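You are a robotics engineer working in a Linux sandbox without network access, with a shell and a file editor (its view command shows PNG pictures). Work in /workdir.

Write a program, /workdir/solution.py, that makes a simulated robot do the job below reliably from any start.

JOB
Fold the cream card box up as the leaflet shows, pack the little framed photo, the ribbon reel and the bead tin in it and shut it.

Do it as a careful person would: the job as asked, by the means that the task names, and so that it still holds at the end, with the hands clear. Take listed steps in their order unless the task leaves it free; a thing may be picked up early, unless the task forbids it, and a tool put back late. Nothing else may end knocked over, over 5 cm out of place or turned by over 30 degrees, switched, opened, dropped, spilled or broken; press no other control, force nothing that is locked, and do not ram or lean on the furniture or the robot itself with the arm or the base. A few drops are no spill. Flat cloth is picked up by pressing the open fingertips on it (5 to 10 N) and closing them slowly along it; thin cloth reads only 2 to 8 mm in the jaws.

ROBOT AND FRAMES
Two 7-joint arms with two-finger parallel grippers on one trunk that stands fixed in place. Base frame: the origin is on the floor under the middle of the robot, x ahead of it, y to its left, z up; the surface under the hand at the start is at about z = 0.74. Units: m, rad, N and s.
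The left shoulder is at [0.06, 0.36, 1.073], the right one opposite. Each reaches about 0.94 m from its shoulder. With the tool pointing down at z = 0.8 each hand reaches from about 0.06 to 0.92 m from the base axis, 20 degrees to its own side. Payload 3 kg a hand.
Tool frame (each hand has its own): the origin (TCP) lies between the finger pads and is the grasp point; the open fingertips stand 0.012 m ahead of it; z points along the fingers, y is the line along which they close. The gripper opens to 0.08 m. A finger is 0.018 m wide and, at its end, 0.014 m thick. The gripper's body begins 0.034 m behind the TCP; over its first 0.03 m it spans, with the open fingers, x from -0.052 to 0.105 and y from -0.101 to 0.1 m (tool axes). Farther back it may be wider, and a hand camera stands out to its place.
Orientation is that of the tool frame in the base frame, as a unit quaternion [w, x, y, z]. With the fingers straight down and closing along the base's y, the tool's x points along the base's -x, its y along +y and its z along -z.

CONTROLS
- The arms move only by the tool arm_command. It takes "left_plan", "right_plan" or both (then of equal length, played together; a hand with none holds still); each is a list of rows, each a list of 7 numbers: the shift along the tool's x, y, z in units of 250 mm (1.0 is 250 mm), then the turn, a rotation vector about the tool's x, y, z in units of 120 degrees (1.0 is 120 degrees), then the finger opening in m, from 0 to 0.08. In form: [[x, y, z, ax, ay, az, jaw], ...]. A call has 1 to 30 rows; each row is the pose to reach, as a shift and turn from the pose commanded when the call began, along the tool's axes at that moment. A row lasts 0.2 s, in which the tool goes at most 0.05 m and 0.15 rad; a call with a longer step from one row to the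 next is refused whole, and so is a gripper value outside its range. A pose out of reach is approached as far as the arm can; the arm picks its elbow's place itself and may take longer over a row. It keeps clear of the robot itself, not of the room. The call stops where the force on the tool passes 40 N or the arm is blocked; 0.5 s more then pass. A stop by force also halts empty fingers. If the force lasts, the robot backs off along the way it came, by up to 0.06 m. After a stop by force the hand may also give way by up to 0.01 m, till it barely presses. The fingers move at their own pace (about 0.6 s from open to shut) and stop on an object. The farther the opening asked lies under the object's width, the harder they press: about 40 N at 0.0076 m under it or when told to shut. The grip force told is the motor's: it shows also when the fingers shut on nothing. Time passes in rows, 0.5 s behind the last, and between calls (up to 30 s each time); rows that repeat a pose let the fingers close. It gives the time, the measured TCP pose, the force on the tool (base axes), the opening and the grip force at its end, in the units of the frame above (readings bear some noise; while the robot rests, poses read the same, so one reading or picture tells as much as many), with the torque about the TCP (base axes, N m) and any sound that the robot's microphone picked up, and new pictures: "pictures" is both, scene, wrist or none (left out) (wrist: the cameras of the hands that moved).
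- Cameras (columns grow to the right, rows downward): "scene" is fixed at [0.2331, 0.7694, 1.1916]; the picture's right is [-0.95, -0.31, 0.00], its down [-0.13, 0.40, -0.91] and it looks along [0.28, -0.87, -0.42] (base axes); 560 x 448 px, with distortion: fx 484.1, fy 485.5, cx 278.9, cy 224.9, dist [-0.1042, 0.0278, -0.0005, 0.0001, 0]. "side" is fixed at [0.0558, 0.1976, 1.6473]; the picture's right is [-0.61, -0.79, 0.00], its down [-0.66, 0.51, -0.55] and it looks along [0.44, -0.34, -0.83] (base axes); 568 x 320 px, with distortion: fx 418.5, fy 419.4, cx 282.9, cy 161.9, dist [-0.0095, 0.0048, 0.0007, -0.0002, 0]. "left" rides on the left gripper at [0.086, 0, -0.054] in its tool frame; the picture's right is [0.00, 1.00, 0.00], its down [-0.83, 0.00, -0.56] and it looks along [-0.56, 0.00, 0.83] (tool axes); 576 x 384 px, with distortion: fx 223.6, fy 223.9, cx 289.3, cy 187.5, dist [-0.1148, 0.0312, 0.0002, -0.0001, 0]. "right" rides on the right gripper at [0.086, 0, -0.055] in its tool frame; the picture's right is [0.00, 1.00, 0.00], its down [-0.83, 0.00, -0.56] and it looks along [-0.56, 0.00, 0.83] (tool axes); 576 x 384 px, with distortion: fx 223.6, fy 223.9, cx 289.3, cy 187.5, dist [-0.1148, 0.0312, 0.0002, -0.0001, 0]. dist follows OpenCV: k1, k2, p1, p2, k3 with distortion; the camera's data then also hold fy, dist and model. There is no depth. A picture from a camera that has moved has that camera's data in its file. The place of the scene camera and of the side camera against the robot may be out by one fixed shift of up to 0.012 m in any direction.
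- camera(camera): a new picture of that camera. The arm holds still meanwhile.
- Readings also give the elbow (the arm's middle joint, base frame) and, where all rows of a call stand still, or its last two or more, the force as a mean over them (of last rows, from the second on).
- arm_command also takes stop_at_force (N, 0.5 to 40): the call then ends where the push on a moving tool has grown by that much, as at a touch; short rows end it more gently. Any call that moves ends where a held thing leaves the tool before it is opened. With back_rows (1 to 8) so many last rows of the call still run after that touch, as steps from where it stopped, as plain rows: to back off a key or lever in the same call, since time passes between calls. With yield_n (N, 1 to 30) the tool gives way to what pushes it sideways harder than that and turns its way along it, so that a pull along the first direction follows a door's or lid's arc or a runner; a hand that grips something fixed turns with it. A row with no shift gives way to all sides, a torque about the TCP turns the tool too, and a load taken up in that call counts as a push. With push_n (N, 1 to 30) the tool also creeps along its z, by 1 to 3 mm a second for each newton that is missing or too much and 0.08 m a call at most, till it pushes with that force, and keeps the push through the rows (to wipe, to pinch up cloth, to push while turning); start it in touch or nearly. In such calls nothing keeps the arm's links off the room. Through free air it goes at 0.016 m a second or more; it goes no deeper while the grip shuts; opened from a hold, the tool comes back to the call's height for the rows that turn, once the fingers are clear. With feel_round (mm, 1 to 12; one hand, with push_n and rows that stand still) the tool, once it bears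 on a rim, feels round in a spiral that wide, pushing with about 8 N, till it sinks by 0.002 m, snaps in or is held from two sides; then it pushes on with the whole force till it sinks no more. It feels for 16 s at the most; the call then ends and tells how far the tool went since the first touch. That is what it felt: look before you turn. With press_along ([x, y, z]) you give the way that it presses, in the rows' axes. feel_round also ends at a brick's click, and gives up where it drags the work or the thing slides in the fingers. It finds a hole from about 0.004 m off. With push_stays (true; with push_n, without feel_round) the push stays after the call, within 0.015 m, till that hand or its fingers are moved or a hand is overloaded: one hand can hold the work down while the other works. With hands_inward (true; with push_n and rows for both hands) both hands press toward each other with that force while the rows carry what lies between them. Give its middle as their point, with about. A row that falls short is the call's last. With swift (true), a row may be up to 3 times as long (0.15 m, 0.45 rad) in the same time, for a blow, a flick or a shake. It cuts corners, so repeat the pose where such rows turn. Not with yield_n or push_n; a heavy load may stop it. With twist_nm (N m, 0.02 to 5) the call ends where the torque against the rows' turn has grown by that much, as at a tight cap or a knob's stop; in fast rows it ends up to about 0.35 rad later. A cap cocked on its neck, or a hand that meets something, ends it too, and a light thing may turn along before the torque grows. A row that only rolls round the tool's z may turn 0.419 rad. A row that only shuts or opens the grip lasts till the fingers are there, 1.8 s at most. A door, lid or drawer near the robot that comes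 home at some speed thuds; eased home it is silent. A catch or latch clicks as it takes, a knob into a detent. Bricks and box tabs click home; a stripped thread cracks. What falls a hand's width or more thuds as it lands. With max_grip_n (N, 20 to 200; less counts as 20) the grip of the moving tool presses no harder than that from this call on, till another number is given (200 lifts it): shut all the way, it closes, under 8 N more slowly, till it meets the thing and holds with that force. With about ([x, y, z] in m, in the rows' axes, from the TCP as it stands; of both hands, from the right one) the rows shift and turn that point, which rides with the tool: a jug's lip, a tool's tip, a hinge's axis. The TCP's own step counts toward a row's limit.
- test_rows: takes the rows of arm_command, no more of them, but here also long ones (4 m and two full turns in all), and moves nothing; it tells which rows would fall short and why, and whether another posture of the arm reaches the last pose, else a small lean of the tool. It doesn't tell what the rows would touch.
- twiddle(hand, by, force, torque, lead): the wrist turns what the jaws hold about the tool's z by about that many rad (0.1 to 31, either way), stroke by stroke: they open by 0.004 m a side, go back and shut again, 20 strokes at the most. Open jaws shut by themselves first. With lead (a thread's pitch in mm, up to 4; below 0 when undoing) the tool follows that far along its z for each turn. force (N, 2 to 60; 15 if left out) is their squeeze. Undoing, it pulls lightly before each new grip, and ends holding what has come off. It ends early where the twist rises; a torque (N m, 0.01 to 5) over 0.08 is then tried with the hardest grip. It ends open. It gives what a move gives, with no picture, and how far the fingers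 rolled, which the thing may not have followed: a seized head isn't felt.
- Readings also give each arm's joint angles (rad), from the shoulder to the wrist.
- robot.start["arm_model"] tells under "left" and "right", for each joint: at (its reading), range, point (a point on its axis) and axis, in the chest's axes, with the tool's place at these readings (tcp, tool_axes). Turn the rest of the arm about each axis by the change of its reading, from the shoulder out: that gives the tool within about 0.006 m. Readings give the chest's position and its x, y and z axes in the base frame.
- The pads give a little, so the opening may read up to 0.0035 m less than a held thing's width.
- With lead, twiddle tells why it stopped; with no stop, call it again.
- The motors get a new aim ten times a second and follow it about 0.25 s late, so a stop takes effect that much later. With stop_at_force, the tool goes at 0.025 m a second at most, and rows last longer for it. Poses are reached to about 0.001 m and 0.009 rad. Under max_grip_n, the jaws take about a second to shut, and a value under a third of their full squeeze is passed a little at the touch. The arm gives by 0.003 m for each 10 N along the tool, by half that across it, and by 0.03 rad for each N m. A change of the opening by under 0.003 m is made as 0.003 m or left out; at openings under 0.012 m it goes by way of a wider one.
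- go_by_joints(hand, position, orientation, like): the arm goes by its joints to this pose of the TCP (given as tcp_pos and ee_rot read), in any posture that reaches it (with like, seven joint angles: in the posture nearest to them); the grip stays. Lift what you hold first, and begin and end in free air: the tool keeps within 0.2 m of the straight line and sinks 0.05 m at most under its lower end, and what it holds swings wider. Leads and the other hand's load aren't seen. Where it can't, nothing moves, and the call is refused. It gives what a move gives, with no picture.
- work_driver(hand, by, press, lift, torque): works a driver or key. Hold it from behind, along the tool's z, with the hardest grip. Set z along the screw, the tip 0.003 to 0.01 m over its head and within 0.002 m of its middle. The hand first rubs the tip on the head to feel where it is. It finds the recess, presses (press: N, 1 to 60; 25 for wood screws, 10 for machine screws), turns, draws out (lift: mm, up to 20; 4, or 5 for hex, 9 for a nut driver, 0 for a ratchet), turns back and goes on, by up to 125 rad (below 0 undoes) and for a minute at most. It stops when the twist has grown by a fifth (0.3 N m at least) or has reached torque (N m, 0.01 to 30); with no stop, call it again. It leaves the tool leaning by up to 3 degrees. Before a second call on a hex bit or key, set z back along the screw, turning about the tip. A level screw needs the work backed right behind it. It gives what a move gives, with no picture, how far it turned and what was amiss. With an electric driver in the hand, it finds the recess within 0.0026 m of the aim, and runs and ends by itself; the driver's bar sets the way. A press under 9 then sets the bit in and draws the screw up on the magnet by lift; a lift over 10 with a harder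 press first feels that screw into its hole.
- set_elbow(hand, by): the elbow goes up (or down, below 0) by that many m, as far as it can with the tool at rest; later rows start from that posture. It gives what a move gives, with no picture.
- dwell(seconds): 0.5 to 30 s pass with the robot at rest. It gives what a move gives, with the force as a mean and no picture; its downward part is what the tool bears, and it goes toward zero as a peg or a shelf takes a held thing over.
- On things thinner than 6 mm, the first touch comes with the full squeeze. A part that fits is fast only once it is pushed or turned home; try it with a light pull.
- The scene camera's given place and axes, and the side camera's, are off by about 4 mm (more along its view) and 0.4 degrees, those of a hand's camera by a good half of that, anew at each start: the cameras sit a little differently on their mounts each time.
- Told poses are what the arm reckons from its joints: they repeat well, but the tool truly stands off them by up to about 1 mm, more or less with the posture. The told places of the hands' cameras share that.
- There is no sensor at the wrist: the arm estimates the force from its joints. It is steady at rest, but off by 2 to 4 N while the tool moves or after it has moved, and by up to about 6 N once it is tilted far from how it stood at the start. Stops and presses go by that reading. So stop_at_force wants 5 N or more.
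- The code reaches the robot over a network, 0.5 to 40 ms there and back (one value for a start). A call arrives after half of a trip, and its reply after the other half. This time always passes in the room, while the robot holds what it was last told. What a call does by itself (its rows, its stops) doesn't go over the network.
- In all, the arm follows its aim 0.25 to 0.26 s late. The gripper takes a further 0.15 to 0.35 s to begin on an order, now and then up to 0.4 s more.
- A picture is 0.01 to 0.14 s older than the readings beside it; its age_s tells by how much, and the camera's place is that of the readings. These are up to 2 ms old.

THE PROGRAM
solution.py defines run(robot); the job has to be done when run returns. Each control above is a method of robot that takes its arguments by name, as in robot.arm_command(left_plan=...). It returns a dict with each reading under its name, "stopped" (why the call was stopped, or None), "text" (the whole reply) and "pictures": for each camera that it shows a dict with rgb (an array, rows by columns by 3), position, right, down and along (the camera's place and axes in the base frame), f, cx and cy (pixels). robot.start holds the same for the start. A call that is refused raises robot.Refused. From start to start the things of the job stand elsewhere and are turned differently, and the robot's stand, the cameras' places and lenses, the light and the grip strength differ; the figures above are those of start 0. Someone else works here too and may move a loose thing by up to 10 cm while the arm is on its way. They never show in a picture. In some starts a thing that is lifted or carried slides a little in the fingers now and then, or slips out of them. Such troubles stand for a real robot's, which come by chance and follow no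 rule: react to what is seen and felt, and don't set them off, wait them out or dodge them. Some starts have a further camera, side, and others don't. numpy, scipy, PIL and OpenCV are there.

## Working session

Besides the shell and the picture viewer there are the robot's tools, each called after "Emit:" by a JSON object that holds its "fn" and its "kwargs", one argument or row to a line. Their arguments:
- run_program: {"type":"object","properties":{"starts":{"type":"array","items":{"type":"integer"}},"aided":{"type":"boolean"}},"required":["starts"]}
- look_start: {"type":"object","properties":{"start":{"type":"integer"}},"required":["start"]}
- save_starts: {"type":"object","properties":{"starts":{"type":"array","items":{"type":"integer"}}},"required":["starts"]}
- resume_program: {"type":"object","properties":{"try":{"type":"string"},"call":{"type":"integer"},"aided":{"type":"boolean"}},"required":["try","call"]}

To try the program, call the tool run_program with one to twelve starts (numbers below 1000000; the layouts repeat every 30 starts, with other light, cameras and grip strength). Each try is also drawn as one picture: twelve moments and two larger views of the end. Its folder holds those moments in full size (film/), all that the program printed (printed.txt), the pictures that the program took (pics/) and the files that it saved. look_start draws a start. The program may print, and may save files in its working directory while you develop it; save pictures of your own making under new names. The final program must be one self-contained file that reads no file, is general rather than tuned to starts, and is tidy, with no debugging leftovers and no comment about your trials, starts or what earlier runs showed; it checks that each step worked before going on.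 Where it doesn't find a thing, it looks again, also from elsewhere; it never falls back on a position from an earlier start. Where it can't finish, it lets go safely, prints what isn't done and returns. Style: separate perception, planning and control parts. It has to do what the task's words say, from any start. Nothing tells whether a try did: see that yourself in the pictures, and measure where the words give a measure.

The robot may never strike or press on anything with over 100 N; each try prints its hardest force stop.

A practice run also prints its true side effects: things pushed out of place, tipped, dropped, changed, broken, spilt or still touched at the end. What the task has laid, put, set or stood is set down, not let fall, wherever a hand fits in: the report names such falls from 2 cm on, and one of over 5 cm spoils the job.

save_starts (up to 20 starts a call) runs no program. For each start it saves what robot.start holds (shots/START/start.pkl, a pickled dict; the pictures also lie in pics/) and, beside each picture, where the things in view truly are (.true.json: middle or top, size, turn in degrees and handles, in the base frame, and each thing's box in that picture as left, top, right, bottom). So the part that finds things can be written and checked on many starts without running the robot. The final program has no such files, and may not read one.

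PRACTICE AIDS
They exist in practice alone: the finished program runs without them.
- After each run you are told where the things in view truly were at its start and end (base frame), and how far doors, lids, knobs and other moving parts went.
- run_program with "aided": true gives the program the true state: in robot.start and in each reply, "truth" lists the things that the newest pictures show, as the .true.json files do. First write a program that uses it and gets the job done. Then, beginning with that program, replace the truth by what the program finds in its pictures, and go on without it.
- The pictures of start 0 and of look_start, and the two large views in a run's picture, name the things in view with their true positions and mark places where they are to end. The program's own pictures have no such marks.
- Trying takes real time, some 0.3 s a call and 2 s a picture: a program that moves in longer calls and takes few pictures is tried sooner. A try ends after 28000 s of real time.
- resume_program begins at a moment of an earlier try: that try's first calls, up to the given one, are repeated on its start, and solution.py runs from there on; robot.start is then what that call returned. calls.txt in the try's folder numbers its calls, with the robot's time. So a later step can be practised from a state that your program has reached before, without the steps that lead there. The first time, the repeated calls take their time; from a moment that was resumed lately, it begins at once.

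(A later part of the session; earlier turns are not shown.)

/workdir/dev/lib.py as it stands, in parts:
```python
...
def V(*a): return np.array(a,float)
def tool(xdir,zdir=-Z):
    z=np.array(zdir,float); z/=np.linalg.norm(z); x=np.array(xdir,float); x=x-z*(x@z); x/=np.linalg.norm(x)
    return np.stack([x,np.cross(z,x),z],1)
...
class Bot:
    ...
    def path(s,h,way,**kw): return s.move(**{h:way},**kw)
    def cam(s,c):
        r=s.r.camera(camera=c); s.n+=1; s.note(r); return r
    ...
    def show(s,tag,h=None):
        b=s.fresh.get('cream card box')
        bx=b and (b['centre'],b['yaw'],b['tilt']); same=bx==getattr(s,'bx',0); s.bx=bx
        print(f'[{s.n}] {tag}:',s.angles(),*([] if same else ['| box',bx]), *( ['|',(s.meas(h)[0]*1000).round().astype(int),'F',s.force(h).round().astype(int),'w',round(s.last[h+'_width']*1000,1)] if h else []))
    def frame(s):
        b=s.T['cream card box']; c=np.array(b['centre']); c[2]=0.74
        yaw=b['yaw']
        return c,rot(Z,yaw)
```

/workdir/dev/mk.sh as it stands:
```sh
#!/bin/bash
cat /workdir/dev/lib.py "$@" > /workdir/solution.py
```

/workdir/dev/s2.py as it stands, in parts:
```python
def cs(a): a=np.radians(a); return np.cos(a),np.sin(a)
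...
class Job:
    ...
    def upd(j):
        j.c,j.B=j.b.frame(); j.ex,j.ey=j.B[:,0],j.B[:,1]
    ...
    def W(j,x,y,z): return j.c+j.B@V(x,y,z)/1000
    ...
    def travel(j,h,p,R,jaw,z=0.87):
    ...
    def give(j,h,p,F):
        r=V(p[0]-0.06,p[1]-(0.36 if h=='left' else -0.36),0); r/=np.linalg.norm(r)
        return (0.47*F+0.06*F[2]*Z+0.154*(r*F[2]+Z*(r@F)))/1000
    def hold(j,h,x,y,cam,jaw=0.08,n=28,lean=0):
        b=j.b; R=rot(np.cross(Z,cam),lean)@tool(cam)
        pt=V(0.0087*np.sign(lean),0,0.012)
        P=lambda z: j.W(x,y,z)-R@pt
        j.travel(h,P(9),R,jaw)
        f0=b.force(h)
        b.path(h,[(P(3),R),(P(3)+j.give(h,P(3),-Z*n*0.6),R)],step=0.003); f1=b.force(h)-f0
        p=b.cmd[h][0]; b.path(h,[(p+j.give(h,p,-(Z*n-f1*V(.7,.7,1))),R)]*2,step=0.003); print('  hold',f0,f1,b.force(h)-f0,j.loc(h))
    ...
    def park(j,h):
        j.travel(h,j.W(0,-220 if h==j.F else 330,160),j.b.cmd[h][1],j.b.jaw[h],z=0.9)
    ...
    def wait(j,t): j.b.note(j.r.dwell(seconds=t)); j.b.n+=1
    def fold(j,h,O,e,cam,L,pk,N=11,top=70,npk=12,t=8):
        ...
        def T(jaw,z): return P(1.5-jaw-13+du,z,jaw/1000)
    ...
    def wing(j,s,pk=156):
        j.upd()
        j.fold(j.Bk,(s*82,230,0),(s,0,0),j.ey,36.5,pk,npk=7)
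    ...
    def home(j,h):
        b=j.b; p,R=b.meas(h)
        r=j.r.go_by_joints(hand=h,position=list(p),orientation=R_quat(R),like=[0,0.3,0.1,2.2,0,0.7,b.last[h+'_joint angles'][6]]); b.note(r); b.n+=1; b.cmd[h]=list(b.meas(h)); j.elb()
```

```bash
cd /workdir; cat dev/s2.py; echo ------; cat dev/e5.py; echo -----; cat dev/e6.py
```

```text
def cs(a): a=np.radians(a); return np.cos(a),np.sin(a)
def D(a): return V(*cs(a))
class Job:
    def __init__(j,robot):
        j.b=Bot(robot); j.r=robot
        if 'cream card box' not in j.b.T: j.b.cam('side')
        j.upd()
        j.F,j.Bk=('left','right') if j.ey[1]<0 else ('right','left')
        j.near=1 if j.ex[0]<0 else -1
    def upd(j):
        j.c,j.B=j.b.frame(); j.ex,j.ey=j.B[:,0],j.B[:,1]
    def ang(j,name): return j.b.T['cream card box '+name]['now']
    def W(j,x,y,z): return j.c+j.B@V(x,y,z)/1000
    def loc(j,h,pt=V(0,0,0)):
        p,R=j.b.meas(h); return (j.B.T@(p+R@pt-j.c)*1000).round(1)
    def out(j,h): return -j.ey if h==j.F else j.ey
    def travel(j,h,p,R,jaw,z=0.87):
        b=j.b; p0,R0=b.cmd[h]; z=max(z,p[2])
        way=[(V(p0[0],p0[1],z),R0,b.jaw[h])] if p0[2]<z-0.005 else []
        o='left' if h=='right' else 'right'; po=b.cmd[o][0]
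        yb=lambda q:(q-po)@j.out(h)
        turn=np.linalg.norm(Rot.from_matrix(R0.T@R).as_rotvec())>0.3
        need=0.24 if turn else 0.19
        if (turn or np.linalg.norm((p-p0)[:2])>0.08) and min(yb(p),yb(p0))<need:
            way+=[(V(*(q+j.out(h)*max(0,need-yb(q)))[:2],z),Q,jaw) for q,Q in ((p0,R0),(p,R))]
        b.path(h,way+[(V(p[0],p[1],z),R,jaw),(p+Z*0.012,R,jaw),(p+Z*0.004,R,jaw),(p,R,jaw)],free=True)
    def give(j,h,p,F):
        r=V(p[0]-0.06,p[1]-(0.36 if h=='left' else -0.36),0); r/=np.linalg.norm(r)
        return (0.47*F+0.06*F[2]*Z+0.154*(r*F[2]+Z*(r@F)))/1000
    def hold(j,h,x,y,cam,jaw=0.08,n=28,lean=0):
        b=j.b; R=rot(np.cross(Z,cam),lean)@tool(cam)
        pt=V(0.0087*np.sign(lean),0,0.012)
        P=lambda z: j.W(x,y,z)-R@pt
        j.travel(h,P(9),R,jaw)
        f0=b.force(h)
        b.path(h,[(P(3),R),(P(3)+j.give(h,P(3),-Z*n*0.6),R)],step=0.003); f1=b.force(h)-f0
        p=b.cmd[h][0]; b.path(h,[(p+j.give(h,p,-(Z*n-f1*V(.7,.7,1))),R)]*2,step=0.003); print('  hold',f0,f1,b.force(h)-f0,j.loc(h))
    def up(j,h,dz=0.08,**kw): j.b.go(h,j.b.meas(h)[0]+V(0,0,dz),**kw)
    def park(j,h):
        j.travel(h,j.W(0,-220 if h==j.F else 330,160),j.b.cmd[h][1],j.b.jaw[h],z=0.9)
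    def plane(j,h,O,e,cam,jaw=0.0):
        """2-D frame (u along e, z up) at box point O for the outer face of the leading finger"""
        e=j.B@V(*e); R=tool(cam); sg=np.sign(R[:,1]@e); O=j.W(*O)
        def pt(jaw): return V(0,-sg*(0.013+jaw/2),0.012) if abs(cam@e)<0.5 else V(-np.sign(cam@e)*0.0087,0,0.012)
        def P(u,z,jaw=jaw): return (O+(e*u+Z*z)/1000-R@pt(jaw),R,jaw)
        def uz():
            p,Rm=j.b.meas(h); q=(p+Rm@pt(j.b.jaw[h])-O)*1000; return V(q@e,q[2]).round(1)
        return P,uz
    def lift(j,h,O,e,cam,L,N=11,top=70):
        b=j.b; P,uz=j.plane(h,O,e,cam); ew=j.B@V(*e)
        j.travel(h,*P(L-32,9))
        b.path(h,[P(L-32,1.5)],step=0.002); z0=uz()[1]-3
        b.path(h,[P(L-32,7+z0),P(L+4.5,7+z0),P(L+4.5,2+z0)],step=0.012); err=uz()-V(L+4.5,2+z0)
        z=z0+0.6-err[1]
        def arc(a,du=0,n=N):
            C,S=cs(a); rr=L-0.5
            p,R,jw=P(du+rr*C+0.8*S,z+0.8+rr*S-0.8*C)
            return (p+j.give(h,p,-n*(ew*C+Z*S)),R,jw)
        b.path(h,[P(L+4.5,z),arc(0,n=0),arc(0,n=N*0.6)],step=0.002); q=uz(); print('  edge',z0.round(1),q,b.force(h))
        du=q[0]-(L-0.5)
        b.path(h,[arc(a,du,np.interp(a,[20,60],[N,7])) for a in np.arange(0,top+1,7 if L<60 else 2.5)]); b.show(f'lift {uz()}',h)
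        return du+0.5,z0
    def wait(j,t): j.b.note(j.r.dwell(seconds=t)); j.b.n+=1
    def fold(j,h,O,e,cam,L,pk,N=11,top=70,npk=12,t=8):
        b=j.b; du,z0=j.lift(h,O,e,cam,L,N,top)
        P,uz=j.plane(h,O,e,cam); ew=j.B@V(*e)
        def A(a,n=0,r=None):
            r=r or np.interp(a,[105,140],[L-13.5,L-4.5])
            C,S=cs(a); p,R,jw=P(du+r*C+1.5*S+max(0,(105-a))*0.07,z0+1.5+r*S-1.5*C)
            return (p+j.give(h,p,n*(-ew*S+Z*C)),R,jw)
        way=[P(du+18,L+12),P(du+L+8,L),P(du+L+8,8),A(20)]
        b.path(h,way+[A(a,np.interp(a,[120,pk],[4,npk])) for a in np.linspace(20,pk,int((pk-20)/9)+2)[1:]]+[A(pk,npk)]*2); b.show('peak',h)
        j.wait(t); b.show('held',h)
        b.path(h,[A(a) for a in np.linspace(pk,60,9)[1:]]+[A(60,r=L+20)]); b.show('folded')
    def side(j,s,pk=147):
        j.upd()
        j.fold(j.F,(s*86.5,-50,0),(s,0,0),j.out(j.F),45.5,pk)
    def ear(j,h,s,t,peak=158,r=38,verbose=False):
        b=j.b; j.upd()
        H=V(s*87.5,t*73.2,0); ty=V(0,t,0); ns=V(-s,0,0)
        def A(a,gap=0,dz=0):
            c,sn=cs(a); d=ty*c+ns*sn; m=ty*sn-ns*c
            c2,s2=cs(np.clip(a,5,140)); cam=j.B@(ty*s2-ns*c2)
            R=rot(np.cross(Z,cam),np.interp(a,[90,140],[10,4]))@tool(cam)
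            q=H+d*r+m*(1.5+gap)
            z=np.interp(a,[0,40,90,120,158],[8,9,15,11,7])+dz
            return (j.W(q[0],q[1],z)-R@V(-0.0087,0,0.012),R,0.0)
        j.travel(h,*A(0,gap=34))
        if verbose:
            for a in np.linspace(0,peak,9): b.path(h,[A(a-10),A(a)]); b.show(f'ear {a}',h)
        else: b.path(h,[A(0,gap=12)]+[A(a) for a in np.linspace(0,peak,15)]+[A(peak)]); b.show('ear',h)
        j.wait(8); b.show('held',h)
        p,R,_=A(peak)
        b.path(h,[(A(a)[0],R,0.0) for a in np.linspace(peak,55,6)]+[(A(55,dz=60)[0],R,0.0)]); b.show('ear off')
    def chain(j,phi,beta,d):
        """point on the inner wall's pushed face, d from its hinge (u outward from the front hinge)"""
        a=phi+beta
        return V(0,1.5)+45.1*D(phi)+6.7*D(phi+beta/2)+d*D(a)+1.5*D(a-90)
    def front(j):
        b=j.b; h=j.F; j.upd(); cam=-j.ey
        du,z0=j.lift(h,(0,-125,0),(0,-1,0),j.near*j.ex,46.5); j.du,j.z0=du,z0
        P,uz=j.plane(h,(0,-76.6,0),(0,-1,0),j.near*j.ex)
        b.path(h,[P(70,62),P(112,55)]); b.show('off',h)
        P,uz=j.plane(h,(50*j.near,-76.6,0),(0,-1,0),cam)
        def C(phi,beta=30):
            if phi+beta<92: q=j.chain(phi,beta,46)-V(0,np.interp(phi,[35,58],[18,32]))
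            else: q=j.chain(phi,beta,13)
            return P(q[0]+du,max(4,q[1]+z0))
        b.path(h,[P(108,50),P(108,12),P(106,5),C(0,22)]+[C(p) for p in range(0,36,7)]); b.show('c35',h)
        b.path(h,[C(p) for p in range(41,60,6)]); b.show('c59',h)
        b.path(h,[C(p) for p in range(66,95,7)]); b.show('c94',h)
        def G(beta):
            q=j.chain(92,beta,np.interp(beta,[30,70],[13,25])); return P(q[0]+du,q[1]+z0)
        b.path(h,[G(40),G(50),G(60)]); b.show('g60',h)
        j.wait(8); b.show('held',h)
        b.path(h,[G(40),P(30,75),P(55,75),P(60,120)]); b.show('rest',h)
    def lock(j,x,du=0,z0=0.7):
        b=j.b; h=j.F; j.upd(); cam=np.sign(x)*j.ex
        P,uz=j.plane(h,(x,-76.6,0),(0,-1,0),cam)
        def S(beta,d=39):
            q=j.chain(90,beta,d); jaw=1.5+1.0-q[0]
            return P(q[0]-13+du+np.interp(beta,[60,90],[10,0]),q[1]+z0,jaw/1000)
        for bt in (75,90,105,120,135,150,160):
            r=b.path(h,[S(bt-7),S(bt),S(bt),S(bt)]); b.show(f'b{bt}',h)
        def T(jaw,z): return P(1.5-jaw-13+du,z,jaw/1000)
        for jaw,z in ((18,9),(14,10),(10,11)):
            p,R,_=T(jaw,z); r=b.path(h,[(p,R,jaw/1000 if jaw>15 else 0.0)]*4); b.show(f'j{jaw} g={r[h+"_grasp_force"]}',h)
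        for dz in (2,4,6):
            r=b.path(h,[(p+Z*dz/1000,R,0.0)]*3); b.show(f'up {dz} g={r[h+"_grasp_force"]}',h)
        for dz in (0,-4,-8):
            r=b.path(h,[(p+Z*dz/1000,R,0.0)]*3); b.show(f'dn {dz} g={r[h+"_grasp_force"]}',h)
        b.path(h,[(p,R,0.03)]*4); b.show('open',h)
        j.up(h,0.07,pics='both'); b.show('up',h)

    def nudge(j,h,s,y=-35,a=94):
        b=j.b; j.upd(); P,uz=j.plane(h,(s*86.5,y,0),(s,0,0),j.out(h))
        j.travel(h,*P(22,30))
        u=45.5*cs(a)[0]+1.5-17*0.27
        b.path(h,[P(8,30),P(u+3,30),P(u,30),P(u,30),P(u,30)]); b.show('nudge',h)
        b.path(h,[P(u+4,30),P(14,30),P(14,70)]); b.show('nudged')
    def roll(j,x,du,z0,depth=27):
        b=j.b; h=j.F; cam=j.near*j.ex
        P,uz=j.plane(h,(x,-76.6,0),(0,-1,0),cam)
        def C(phi,beta,d=None,jaw=0.0):
            q=j.chain(phi,beta,d) if d else j.chain(phi,beta,46)+V(0.27*depth,-depth)
            return P(q[0]+du,max(3,q[1]+z0),jaw)
        b.path(h,[P(104,55),P(104,12),P(102,4),C(0,37)]); b.show('under',h)
        for w in ([(4,45),(8,52)],[(14,57),(20,62)],[(28,65),(35,68)],[(42,68,18),(50,68,19)],[(58,67,20),(65,66,21,.02)],[(72,65,23,.03),(80,64,25,.04)],[(85,63,28,.05),(90,62,31,.06)],[(90,66,35,.06),(90,70,39,.06)],[(90,80,42,.06),(90,90,44,.06)]):
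            b.path(h,[C(*a) for a in w]); b.show(f'c{w[-1]}',h)
        def S(beta):
            q=j.chain(89,beta,np.interp(beta,[90,150],[31,38.5])); jaw=60 if beta<116 else 1.5+3.0-q[0]
            return P(q[0]-13+du,q[1]+z0,jaw/1000)
        for bt in (105,115,125,135,145,153,160):
            r=b.path(h,[S(bt-6),S(bt-3),S(bt),S(bt)]); b.show(f'b{bt}',h)
            if r['stopped']: break
    def pinch(j,x,du,z0,seq):
        b=j.b; h=j.F; cam=j.near*j.ex; R0=tool(cam); sg=np.sign(R0[:,1]@-j.ey)
        def Q(jaw,z,ro,cmd=None):
            R=rot(j.ex,ro)@R0
            return (j.W(x,-76.6-1.5-du,z+z0)-R@V(0,sg*jaw/2000,0.012),R,(jaw if cmd is None else cmd)/1000)
        for a in seq:
            r=b.path(h,[Q(*a)]*4); b.show(f'p{a} g={r[h+"_grasp_force"]}',h)
    def edge(j,u,z,lean=0,side=-1,x=0,jaw=0.0):
        """lid hand, camera outward; the fingertip's front (-1) or rear (+1) edge at (u,z) from the back hinge"""
        cam=j.ey; R=rot(np.cross(Z,cam),lean)@tool(cam)
        return (j.W(x,76.5+u,z)-R@V(side*0.0087,0,0.012),R,jaw)
    def lidpt(j,B,L,r,Fl=None):
        q=V(0,1.5)+45.2*D(B)
        if Fl is None: return q+r*D(B+L)+1.5*D(B+L-90)
        return q+142.9*D(B+L)+r*D(B+L+Fl)+1.5*D(B+L+Fl-90)
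    def G(j,B,L,tilt=0,jaw=0.0,ext=0):
        q=V(0,1.5)+45.2*D(B)+(142.9+ext)*D(B+L)+j.gd*D(90+tilt)
        return (j.W(0,76.5+q[0],q[1]),rot(j.ex,tilt)@tool(j.near*j.ex),jaw)
    def fork(j,u,z,jaw):
        return (j.W(0,76.5+u-jaw/2,z+12),tool(j.near*j.ex),jaw/1000)
    def grab1(j):
        b=j.b; h=j.Bk; j.upd()
        du,z0=j.lift(h,(0,121.7,0),(0,1,0),j.near*j.ex,180.3,N=9,top=55); j.wait(3)
        P,uz=j.plane(h,(0,76.5,0),(0,1,0),j.near*j.ex)
        b.path(h,[P(175,155),P(205,150)]); b.show('off',h)
        tip=lambda a:V(45.2,1.5)+180.3*D(a)+V(1.5,-20)
        b.path(h,[j.fork(240,150,70),j.fork(240,100,70),j.fork(236,50,70),j.fork(*tip(15),70)],free=True); b.show('under',h)
        b.path(h,[j.fork(*tip(a),70) for a in range(20,76,5)]); b.show('75',h)
        j.gd=29.4
        b.path(h,[j.fork(*tip(75),w) for w in (50,30,15)]+[j.G(0,75,0,0.008)]+[j.G(0,75)]*4); b.show('grip',h)
        p,R,_=j.G(0,75); d=j.ey*cs(75)[0]+Z*cs(75)[1]
        b.path(h,[(p-d*0.016,R)],stop_at_force=7); b.show('seat',h)
        e=(b.meas(h)[0]-p)@d*1000; j.gd+=e; print(e)
    def back(j,t=2):
        b=j.b; h=j.Bk
        for w in ([(10,68),(20,58),(30,48)],[(40,38),(50,30)]):
            b.path(h,[j.G(*a) for a in w]); b.show(w[-1],h)
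        j.wait(3)
        for w in ([(40,25),(30,18),(25,8,0,0,1.5),(24,0,0,0,1.5)],[(24,-10,0,0,1.5),(27,-18)],[(36,-25),(45,-30)],[(55,-36),(65,-40)],[(76,-43),(87,-45)]):
            b.path(h,[j.G(*a) for a in w]); b.show(w[-1],h)
        j.wait(t)
    def flatten(j):
        b=j.b; h=j.Bk
        for w in ([(70,-35),(52,-20),(46,-8,0,0,1.5),(45,0,0,0,1.5)],[(44,10,0,0,1.5),(40,22)],[(25,33),(10,40),(0,42,0,0,-2.5)]):
            b.path(h,[j.G(*a) for a in w]); b.show(w[-1],h)
        j.wait(10)
        b.path(h,[j.G(0,a,0,0,2) for a in (30,20,10,1)]); b.show('flat',h); j.wait(6)
        p,R,_=j.G(0,1); b.path(h,[(p,R,0.03)]*3+[(p+j.ey*-0.005+Z*0.07,R,0.05)]); b.show('free',h)
    def wing(j,s,pk=156):
        j.upd()
        j.fold(j.Bk,(s*82,230,0),(s,0,0),j.ey,36.5,pk,npk=7)
    def flap(j,pk=130):
        b=j.b; h=j.Bk; j.upd(); E=j.edge
        def A(a,r=None):
            r=r or np.interp(a,[90,130],[24,30]); return E(*(V(188.1,1.5)+r*D(a)+1.5*D(a-90)+V(max(0,90-a)*0.12,0)))
        j.travel(h,*E(234,8))
        b.path(h,[A(a) for a in np.linspace(20,pk,12)]+[A(pk)]); b.show('peak',h); j.wait(8)
        b.path(h,[A(a) for a in np.linspace(pk,50,8)]+[A(50,60)]); b.show('flap',h)

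    def elb(j): print('   elbows',j.b.last['left_elbow'],j.b.last['right_elbow'],j.b.last['left_joint angles'],j.b.last['right_joint angles'])

    def home(j,h):
        b=j.b; p,R=b.meas(h)
        r=j.r.go_by_joints(hand=h,position=list(p),orientation=R_quat(R),like=[0,0.3,0.1,2.2,0,0.7,b.last[h+'_joint angles'][6]]); b.note(r); b.n+=1; b.cmd[h]=list(b.meas(h)); j.elb()
------
def run(robot):
    j=Job(robot); b=j.b
    for s in (j.near,-j.near):
        j.upd(); j.hold(j.Bk,0,97,-s*j.ex); j.side(s)
        j.park(j.F)
    if min(j.ang('left side'),j.ang('right side'))<40: return
    j.park(j.Bk); j.upd(); j.hold(j.F,0,-150,-j.ey,jaw=0.06,n=15)
    for s in (1,-1): j.ear(j.Bk,s,1,peak=150)
    j.park(j.F); j.upd(); j.hold(j.Bk,0,200,j.ey,jaw=0.06,n=15)
    for s in (1,-1): j.ear(j.F,s,-1,peak=150)
    j.park(j.F); j.upd()
    j.hold(j.Bk,0,97,-j.near*j.ex,n=24)
    j.front()
    j.park(j.F); j.park(j.Bk)
    b.cam('scene'); b.show('end'); b.cam('side'); b.show('end')
-----
def run(robot):
    j=Job(robot); b=j.b
    j.grab1(); j.back(); j.flatten(); j.elb()
    j.park(j.Bk); j.up(j.F,0.1); b.show('F off'); j.upd(); j.home(j.Bk)
```

View /workdir/out/l1.png

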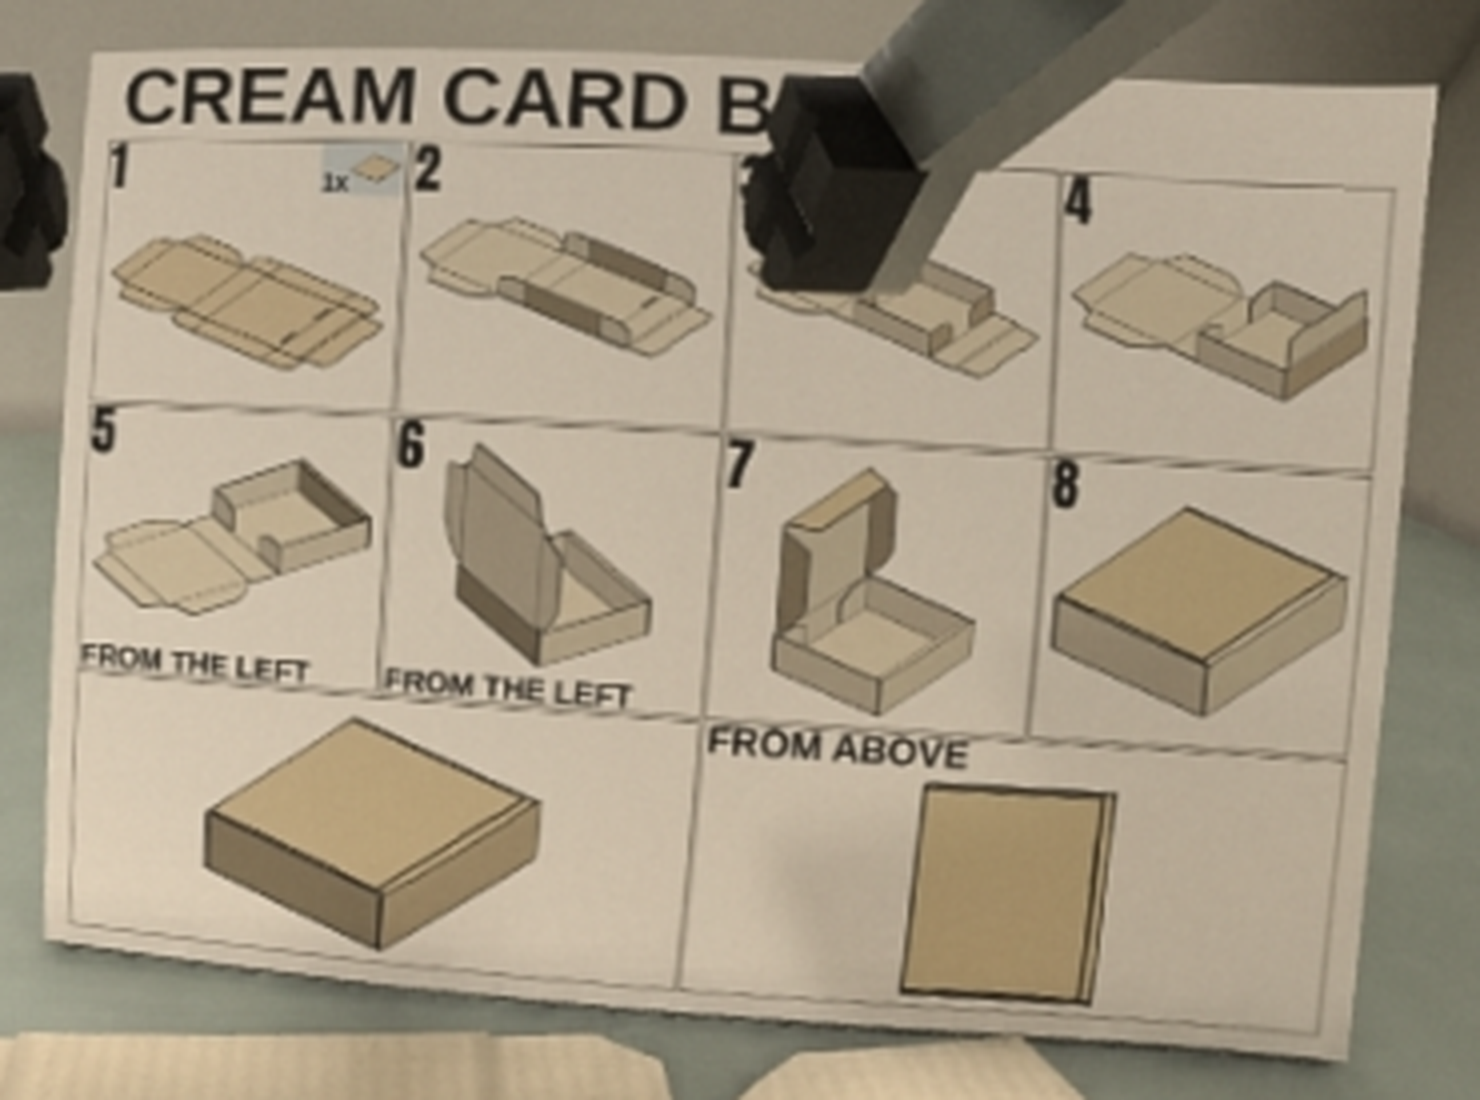

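```bash
cd /workdir; cat runs/048_start5/printed.txt | cut -c1-220; ls shots/5 shots/5/pics; python3 - <<'E'
import json,glob
f=glob.glob('shots/5/**/*side*.true.json',recursive=True)[0]
d=json.load(open(f)); d=d['things'] if isinstance(d,dict) else d
for t in d:
    if any(k in t['name'] for k in ('lid','back wall')) or t['name']=='cream card box': print(json.dumps(t)[:600])
E
```

```text
  edge 0.0 [179.7   0.7] [-3.3 -4.4 -0.9]
[5] lift [103.  147.4]: Rs=90 Ls=90 RBe=93 LBe=92 F=89 T=86 I=94 L=54 Fl=4 | box ([0.51, -0.012, 0.741], -177.0, 0) | [ 522 -250  900] F [-1 -7  7] w 0.0
[7] off: Rs=90 Ls=90 RBe=93 LBe=92 F=89 T=86 I=94 L=21 | [ 525 -306  902] F [-1  0  1] w 0.0
[8] under: Rs=90 Ls=90 RBe=93 LBe=92 F=89 T=86 I=94 L=13 | [ 523 -275  780] F [-1 -1  0] w 70.1
[9] 75: Rs=90 Ls=90 RBe=93 LBe=92 F=89 T=86 I=94 B=11 L=63 | [ 516 -148  908] F [-1 -3  0] w 70.3
[10] grip: Rs=90 Ls=90 RBe=93 LBe=92 F=89 T=86 I=94 B=11 L=64 Fl=14 | box ([0.51, -0.013, 0.741], -177.0, 0) | [ 518 -171  909] F [-3  0 -1] w 2.6
[11] seat: Rs=90 Ls=90 RBe=93 LBe=92 F=89 T=86 I=94 L=75 Fl=13 | [ 518 -169  902] F [ 0 -1  3] w 2.7
-7.641367544765138
[12] (30, 48): Rs=90 Ls=90 RBe=93 LBe=92 F=89 T=86 I=94 B=14 L=63 Fl=10 | box ([0.51, -0.013, 0.745], -177.0, 3) | [ 517 -158  924] F [-1  0 -2] w 2.6
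[13] (50, 30): Rs=90 Ls=90 RBe=93 LBe=92 F=89 T=86 I=94 B=24 L=56 Fl=5 | box ([0.51, -0.013, 0.747], -177.0, 4) | [ 516 -142  938] F [ 2  1 -4] w 2.6
[15] (24, 0, 0, 0, 1.5): Rs=90 Ls=90 RBe=93 LBe=92 F=89 T=86 I=94 L=33 Fl=56 | box ([0.511, -0.022, 0.741], -177.0, 0) | [ 523 -263  842] F [-1 -1  3] w 2.7
[16] (27, -18): Rs=90 Ls=90 RBe=93 LBe=92 F=89 T=86 I=94 L=18 Fl=72 | box ([0.509, -0.014, 0.742], -177.0, 0) | [ 523 -271  807] F [-2 -2  1] w 2.7
[17] (45, -30): Rs=90 Ls=90 RBe=93 LBe=92 F=89 T=86 I=94 L=28 Fl=61 | box ([0.509, -0.013, 0.741], -177.0, 0) | [ 523 -260  833] F [-1 -1  0] w 2.7
[18] (65, -40): Rs=90 Ls=90 RBe=93 LBe=91 F=89 T=86 I=94 B=7 L=36 Fl=48 | box ([0.509, -0.012, 0.741], -177.0, 0) | [ 521 -238  866] F [-2 -1  1] w 2.7
[19] (87, -45): Rs=90 Ls=90 RBe=93 LBe=91 F=89 T=86 I=94 B=14 L=47 Fl=28 | box ([0.51, -0.012, 0.743], -177.0, 1) | [ 520 -198  904] F [-2  0 -1] w 2.7
[21] (45, 0, 0, 0, 1.5): Rs=90 Ls=90 RBe=93 LBe=91 F=89 T=86 I=94 B=16 L=31 Fl=39 | box ([0.51, -0.013, 0.746], -177.0, 3) | [ 520 -223  896] F [ 0  2 -4] w 2.6
[22] (40, 22): Rs=90 Ls=90 RBe=93 LBe=91 F=89 T=86 I=94 B=19 L=43 Fl=25 | box ([0.51, -0.014, 0.745], -177.0, 3) | [ 519 -191  918] F [-1  0 -2] w 2.6
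[23] (0, 42, 0, 0, -2.5): Rs=90 Ls=90 RBe=93 LBe=91 F=89 T=86 I=94 L=41 Fl=49 | box ([0.509, -0.01, 0.741], -177.0, 0) | [ 522 -239  857] F [-1 -1  2] w 2.6
[25] flat: Rs=90 Ls=90 RBe=93 LBe=91 F=89 T=86 I=94 Fl=88 | box ([0.51, -0.015, 0.741], -177.0, 0) | [ 524 -280  766] F [-1 -1  1] w 2.6
[27] free: Rs=90 Ls=89 RBe=93 LBe=91 F=89 T=86 I=94 B=3 L=8 Fl=50 | box ([0.51, -0.014, 0.741], -177.0, 0) | [ 524 -272  836] F [ 0 -1 -1] w 49.7
   elbows [0.341, 0.3419, 1.2389] [0.222, -0.3989, 1.354] [-0.136, 0.841, 0.745, 2.049, -0.976, 0.653, -0.239] [-0.552, 0.314, 0.677, 2.473, -0.461, 0.464, 0.466]
[29] F off: Rs=90 Ls=89 RBe=93 LBe=91 F=89 T=86 I=94 B=3 L=8 Fl=50
   elbows [0.3001, 0.3619, 1.295] [0.16, -0.357, 1.3841] [-0.293, 0.654, 0.955, 2.119, -0.785, 0.773, -0.351] [0.014, 0.056, 0.026, 2.505, -0.009, 0.581, -0.007]
shots/5:
pics
start.pkl

shots/5/pics:
000_left.json
000_left.png
000_left.true.json
000_right.json
000_right.png
000_right.true.json
000_scene.json
000_scene.png
000_scene.true.json
000_side.json
000_side.png
000_side.true.json
{"name": "cream card box", "centre": [0.512, -0.013, 0.741], "size": [0.173, 0.153, 0.003], "yaw": -177.0, "tilt": 0, "foot_top_z": [0.74, 0.743], "box": [267, 150, 342, 211]}
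{"name": "cream card box lid", "centre": [0.521, -0.206, 0.741], "moves": "turns", "axis": [-1.0, -0.05, 0.0], "pivot": [0.518, -0.134, 0.741], "now": 0.0, "shut_open": [90.0, 0.0], "box": [222, 190, 301, 260]}
{"name": "cream card box right lid wing", "centre": [0.422, -0.213, 0.741], "handles": [[0.411, -0.224, 0.741]], "moves": "turns", "axis": [-0.05, 1.0, 0.0], "pivot": [0.439, -0.21, 0.741], "now": 0.0, "shut_open": [90.0, 0.0], "box": [219, 190, 256, 221]}
{"name": "cream card box back wall", "centre": [0.516, -0.112, 0.741], "moves": "turns", "axis": [-1.0, -0.05, 0.0], "pivot": [0.515, -0.089, 0.741], "now": -0.0, "shut_open": [90.0, 0.0], "box": [257, 179, 312, 222]}
{"name": "cream card box lid flap", "centre": [0.525, -0.295, 0.741], "handles": [[0.526, -0.306, 0.741]], "moves": "turns", "axis": [-1.0, -0.05, 0.0], "pivot": [0.524, -0.277, 0.741], "now": 0.0, "shut_open": [90.0, 0.0], "box": [217, 224, 265, 266]}
{"name": "cream card box left lid wing", "centre": [0.62, -0.204, 0.741], "handles": [[0.633, -0.213, 0.741]], "moves": "turns", "axis": [0.05, -1.0, 0.0], "pivot": [0.603, -0.202, 0.741], "now": 0.0, "shut_open": [90.0, 0.0], "box": [269, 222, 303, 262]}
```

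```bash
cd /workdir; cat >> dev/s2.py <<'E'
    def tip(j,top=89,N=11,hh=30,t=8):
        b=j.b; h=j.F; j.upd(); cam=-j.ey; R=tool(cam); pt=V(-0.0087,0,0.012)
        def A(th,n=0,gap=0):
            c,s=cs(th); r=154.6+gap; u=-r*c+(hh-1.5)*s; z=1.5+r*s+(hh-1.5)*c
            p=j.W(0,76.5+u,z)-R@pt; d=-(j.ey*u+Z*z)/np.hypot(u,z)
            return (p+j.give(h,p,n*d),R,0.0)
        j.travel(h,*A(0,gap=12))
        b.path(h,[A(0,gap=2),A(0,N*0.6),A(0,N)],step=0.003); b.show('touch',h)
        for a0,a1 in ((0,15),(15,35),(35,60),(60,top)):
            b.path(h,[A(a,N) for a in np.linspace(a0,a1,int((a1-a0)/3)+1)]); b.show(f'tip {a1}',h)
        j.wait(t)
        b.path(h,[A(a,np.interp(a,[50,top],[3,N])) for a in np.linspace(top,50,12)]); b.show('back',h)
        b.path(h,[A(48,gap=8),A(45,gap=25)],pics='scene'); b.show('off',h)
E
cat > dev/e6.py <<'E'
def run(robot):
    j=Job(robot); b=j.b
    j.park(j.F); j.park(j.Bk); j.home(j.F); j.home(j.Bk); j.upd()
    j.hold(j.Bk,0,245,j.ey,jaw=0.06,n=25)
    j.tip()
    b.cam('side'); b.show('end')
E
sh dev/mk.sh dev/s2.py dev/e6.py
```

```text
(no output)
```

Emit:
{"fn": "resume_program", "kwargs": {
  "try": "043_start5",
  "call": 106,
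  "aided": true
}}

```text
start 5: the program ran to its end; ended at 305 s after 17 calls; force stops 0; side effects: gb box lid is still touched; picture: runs/049_start5/film.png
truly, at the start (base frame, m): cream card box middle [0.512, -0.013, 0.741], turned -177.0 degrees; little framed photo middle [0.645, 0.23, 0.748], turned -71.0 degrees; cream card box inside top [0.512, -0.014, 0.743], turned -177.0 degrees; ribbon reel middle [0.509, 0.235, 0.749], turned -103.0 degrees; bead tin middle [0.553, -0.365, 0.749], turned -85.0 degrees; cream card box lid middle [0.521, -0.206, 0.741], turned to 0.0 degrees (shut 90.0, open 0.0); cream card box right lid wing middle [0.422, -0.213, 0.741], turned to 0.0 degrees (shut 90.0, open 0.0); cream card box back wall middle [0.516, -0.112, 0.741], turned to -0.0 degrees (shut 90.0, open 0.0); cream card box lid flap middle [0.525, -0.295, 0.741], turned to 0.0 degrees (shut 90.0, open 0.0); cream card box right back ear middle [0.408, -0.117, 0.741], turned to 0.0 degrees (shut 90.0, open 0.0); cream card box left front ear middle [0.616, 0.094, 0.741], turned to -0.0 degrees (shut 90.0, open 0.0); cream card box inner wall middle [0.504, 0.138, 0.741], turned to 0.0 degrees (shut 90.0, open 0.0); cream card box left lid wing middle [0.62, -0.204, 0.741], turned to 0.0 degrees (shut 90.0, open 0.0); cream card box wall top middle [0.506, 0.112, 0.741], turned to -0.0 degrees (shut 90.0, open 0.0); cream card box front wall middle [0.507, 0.086, 0.741], turned to -0.0 degrees (shut 90.0, open 0.0); cream card box left back ear middle [0.625, -0.106, 0.741], turned to 0.0 degrees (shut 90.0, open 0.0)
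truly, at the end (base frame, m): cream card box middle [0.511, -0.034, 0.794], turned -177.0 degrees; little framed photo middle [0.645, 0.23, 0.748], turned -71.0 degrees; cream card box inside top [0.511, -0.036, 0.794], turned -177.0 degrees; ribbon reel middle [0.509, 0.235, 0.749], turned -103.0 degrees; bead tin middle [0.553, -0.365, 0.749], turned -85.0 degrees; cream card box lid flap middle [0.524, -0.296, 0.741], turned to 0.2 degrees (shut 90.0, open 0.0); cream card box front wall middle [0.509, 0.007, 0.863], turned to 89.4 degrees (shut 90.0, open 0.0); cream card box wall top middle [0.51, -0.011, 0.877], turned to 85.5 degrees (shut 90.0, open 0.0); cream card box inner wall middle [0.509, 0.002, 0.858], turned to 93.6 degrees (shut 90.0, open 0.0); cream card box lid middle [0.52, -0.206, 0.741], turned to -0.0 degrees (shut 90.0, open 0.0); cream card box left lid wing middle [0.619, -0.204, 0.742], turned to 0.3 degrees (shut 90.0, open 0.0); cream card box right lid wing middle [0.421, -0.214, 0.741], turned to 0.2 degrees (shut 90.0, open 0.0); cream card box right side middle [0.425, -0.053, 0.81], turned to 89.2 degrees (shut 90.0, open 0.0); cream card box left side middle [0.599, -0.045, 0.81], turned to 89.1 degrees (shut 90.0, open 0.0); cream card box back wall middle [0.515, -0.112, 0.741], turned to 42.9 degrees (shut 90.0, open 0.0); cream card box left back ear middle [0.576, -0.099, 0.761], turned to 90.9 degrees (shut 90.0, open 0.0)
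truly, parts that move: cream card box lid turns from 90 (shut) to 0 (open) degrees: 0 at the start, -0.1 to 1.9 on the way, -0 at the end; cream card box right lid wing turns from 90 (shut) to 0 (open) degrees: 0 at the start, 0 to 0.2 on the way, 0.2 at the end; cream card box back wall turns from 90 (shut) to 0 (open) degrees: -0 at the start, -0 to 91.5 on the way, 42.9 at the end; cream card box lid flap turns from 90 (shut) to 0 (open) degrees: 0 at the start, 0 to 0.2 on the way, 0.2 at the end; cream card box right back ear turns from 90 (shut) to 0 (open) degrees: 0 at the start, 0 to 93.2 on the way, 93 at the end; cream card box left front ear turns from 90 (shut) to 0 (open) degrees: -0 at the start, -0 to -0 on the way, -0 at the end; cream card box inner wall turns from 90 (shut) to 0 (open) degrees: 0 at the start, 0 to 93.6 on the way, 93.6 at the end; cream card box left lid wing turns from 90 (shut) to 0 (open) degrees: 0 at the start, 0 to 0.3 on the way, 0.3 at the end
   elbows [0.155, 0.3311, 1.3842] [0.1711, -0.508, 1.3421] [0.136, 0.054, 0.195, 2.51, -0.012, 0.578, 0.394] [-1.377, 0.496, 1.349, 2.461, -0.773, 0.721, -2.621]
   elbows [0.155, 0.3311, 1.3842] [0.171, -0.3628, 1.3802] [0.136, 0.054, 0.195, 2.51, -0.012, 0.579, 0.394] [-0.187, 0.091, 0.215, 2.513, -0.038, 0.539, -3.14]
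  hold [-0.3  0.8 -0.7] [-0.9 -1.8 19.3] [-1.2 -0.7 25.8] [ -0.1 244.8  14.9]
[9] touch: Rs=90 Ls=90 RBe=93 F=91 T=86 I=94 | box ([0.51, -0.013, 0.742], -177.0, 0) | [505  74 781] F [ 0 10  3] w 0.0
[10] tip 15: Rs=90 Ls=90 RBe=93 F=91 T=86 I=94 B=15 L=2 | box ([0.51, -0.017, 0.766], -177.0, 17) | [507  62 819] F [ 0 11  4] w 0.0
[11] tip 35: Rs=90 Ls=90 LBe=91 F=91 T=86 I=94 B=38 | box ([0.511, -0.029, 0.789], -177.0, 38) | [508  30 864] F [1 9 7] w 0.0
[12] tip 60: Rs=90 Ls=90 LBe=91 F=91 T=86 I=94 B=63 | box ([0.512, -0.055, 0.81], -177.0, 63) | [511 -28 900] F [ 0  4 10] w 0.0
[13] tip 89: Rs=89 Ls=89 LBe=109 F=89 T=86 I=94 B=91 | box ([0.514, -0.092, 0.818], -177.0, 92) | [ 515 -105  909] F [-1  4 14] w 0.0
[15] back: Rs=89 Ls=89 LBe=91 F=90 T=86 I=94 B=53 | box ([0.512, -0.044, 0.803], -177.0, 53) | [510  -4 890] F [0 0 3] w 0.0
[16] off: Rs=89 Ls=89 LBe=91 F=89 T=86 I=94 B=43 | box ([0.511, -0.034, 0.794], -177.0, 43) | [508  26 900] F [0 0 0] w 0.0
[17] end: Rs=89 Ls=89 LBe=91 F=89 T=86 I=94 B=43
```

View /workdir/runs/049_start5/film.png

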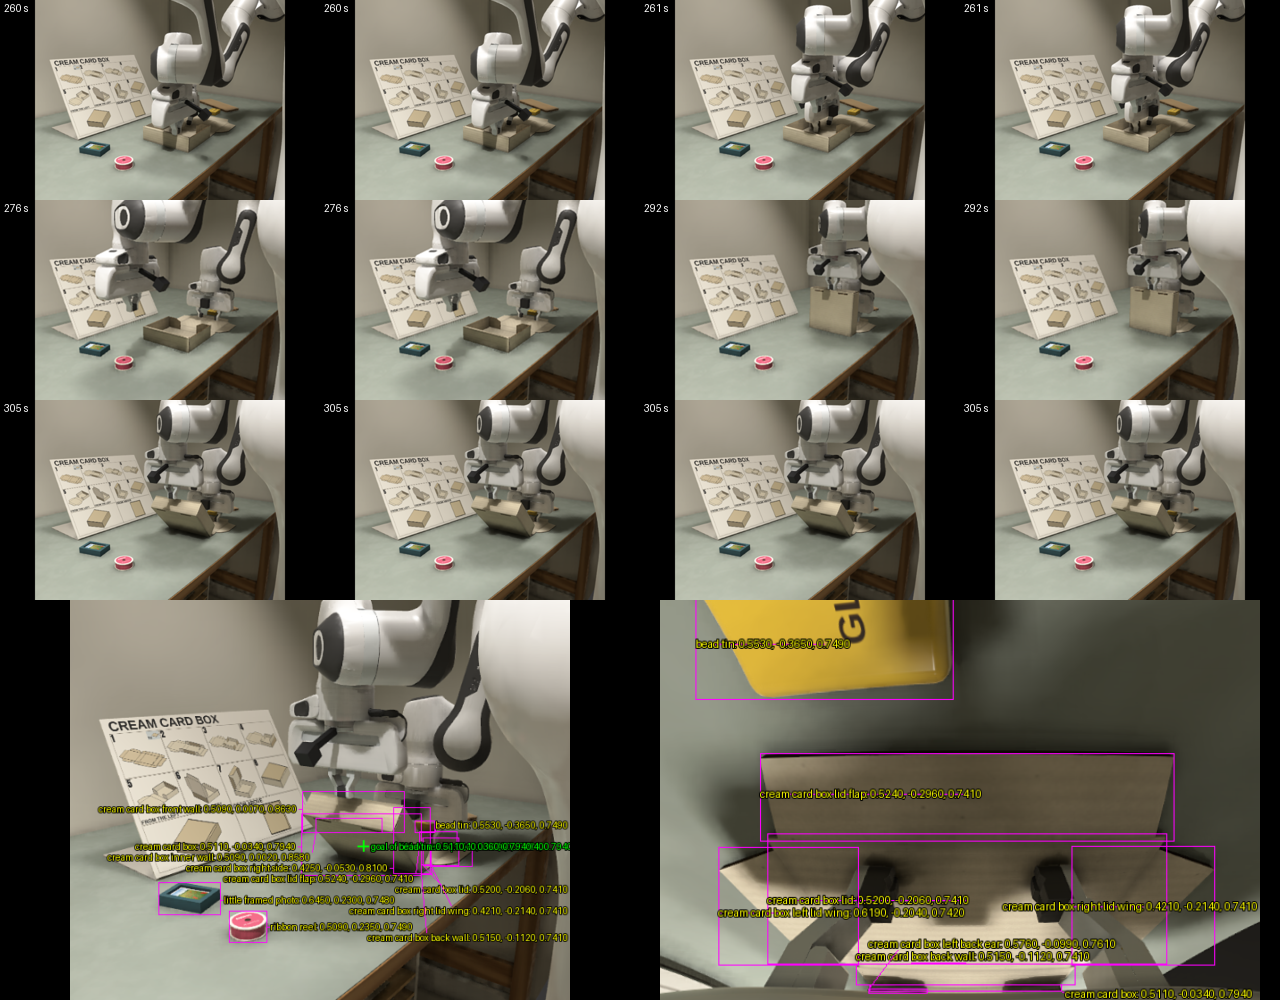

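```bash
cd /workdir; python3 - <<'E'
s=open('dev/s2.py').read()
s=s.replace("""        j.c,j.B=j.b.frame(); j.ex,j.ey=j.B[:,0],j.B[:,1]
""","""        j.c,j.B=j.b.frame(); j.ex,j.ey=j.B[:,0],j.B[:,1]
        if j.b.T['cream card box']['tilt']>3:
            j.c=np.array(j.b.T['cream card box back wall']['pivot'])-j.ey*0.0765; j.c[2]=0.74
""")
s=s.replace("def travel(j,h,p,R,jaw,z=0.87):\n        b=j.b;","def travel(j,h,p,R,jaw,z=0.87):\n        if j.b.T['cream card box']['tilt']>3: z=max(z,0.94)\n        b=j.b;")
s=s.replace("j.fold(j.Bk,(s*82,230,0),(s,0,0),j.ey,36.5,pk,npk=7)","j.fold(j.Bk,(s*82,236,0),(s,0,0),j.ey,36.5,pk,npk=7)")
open('dev/s2.py','w').write(s)
E
cat > dev/e6.py <<'E'
def run(robot):
    j=Job(robot); b=j.b
    b.cam('side'); j.upd()
    j.park(j.Bk)
    j.hold(j.F,0,136,-j.ey,jaw=0.06,n=27); b.show('hold',j.F)
    for s in (j.near,-j.near): j.wing(s)
    j.fold(j.Bk,(0,264.6,0),(0,1,0),j.near*j.ex,37.4,140,npk=7)
    b.cam('side'); b.show('end')
E
sh dev/mk.sh dev/s2.py dev/e6.py
```

```text
(no output)
```

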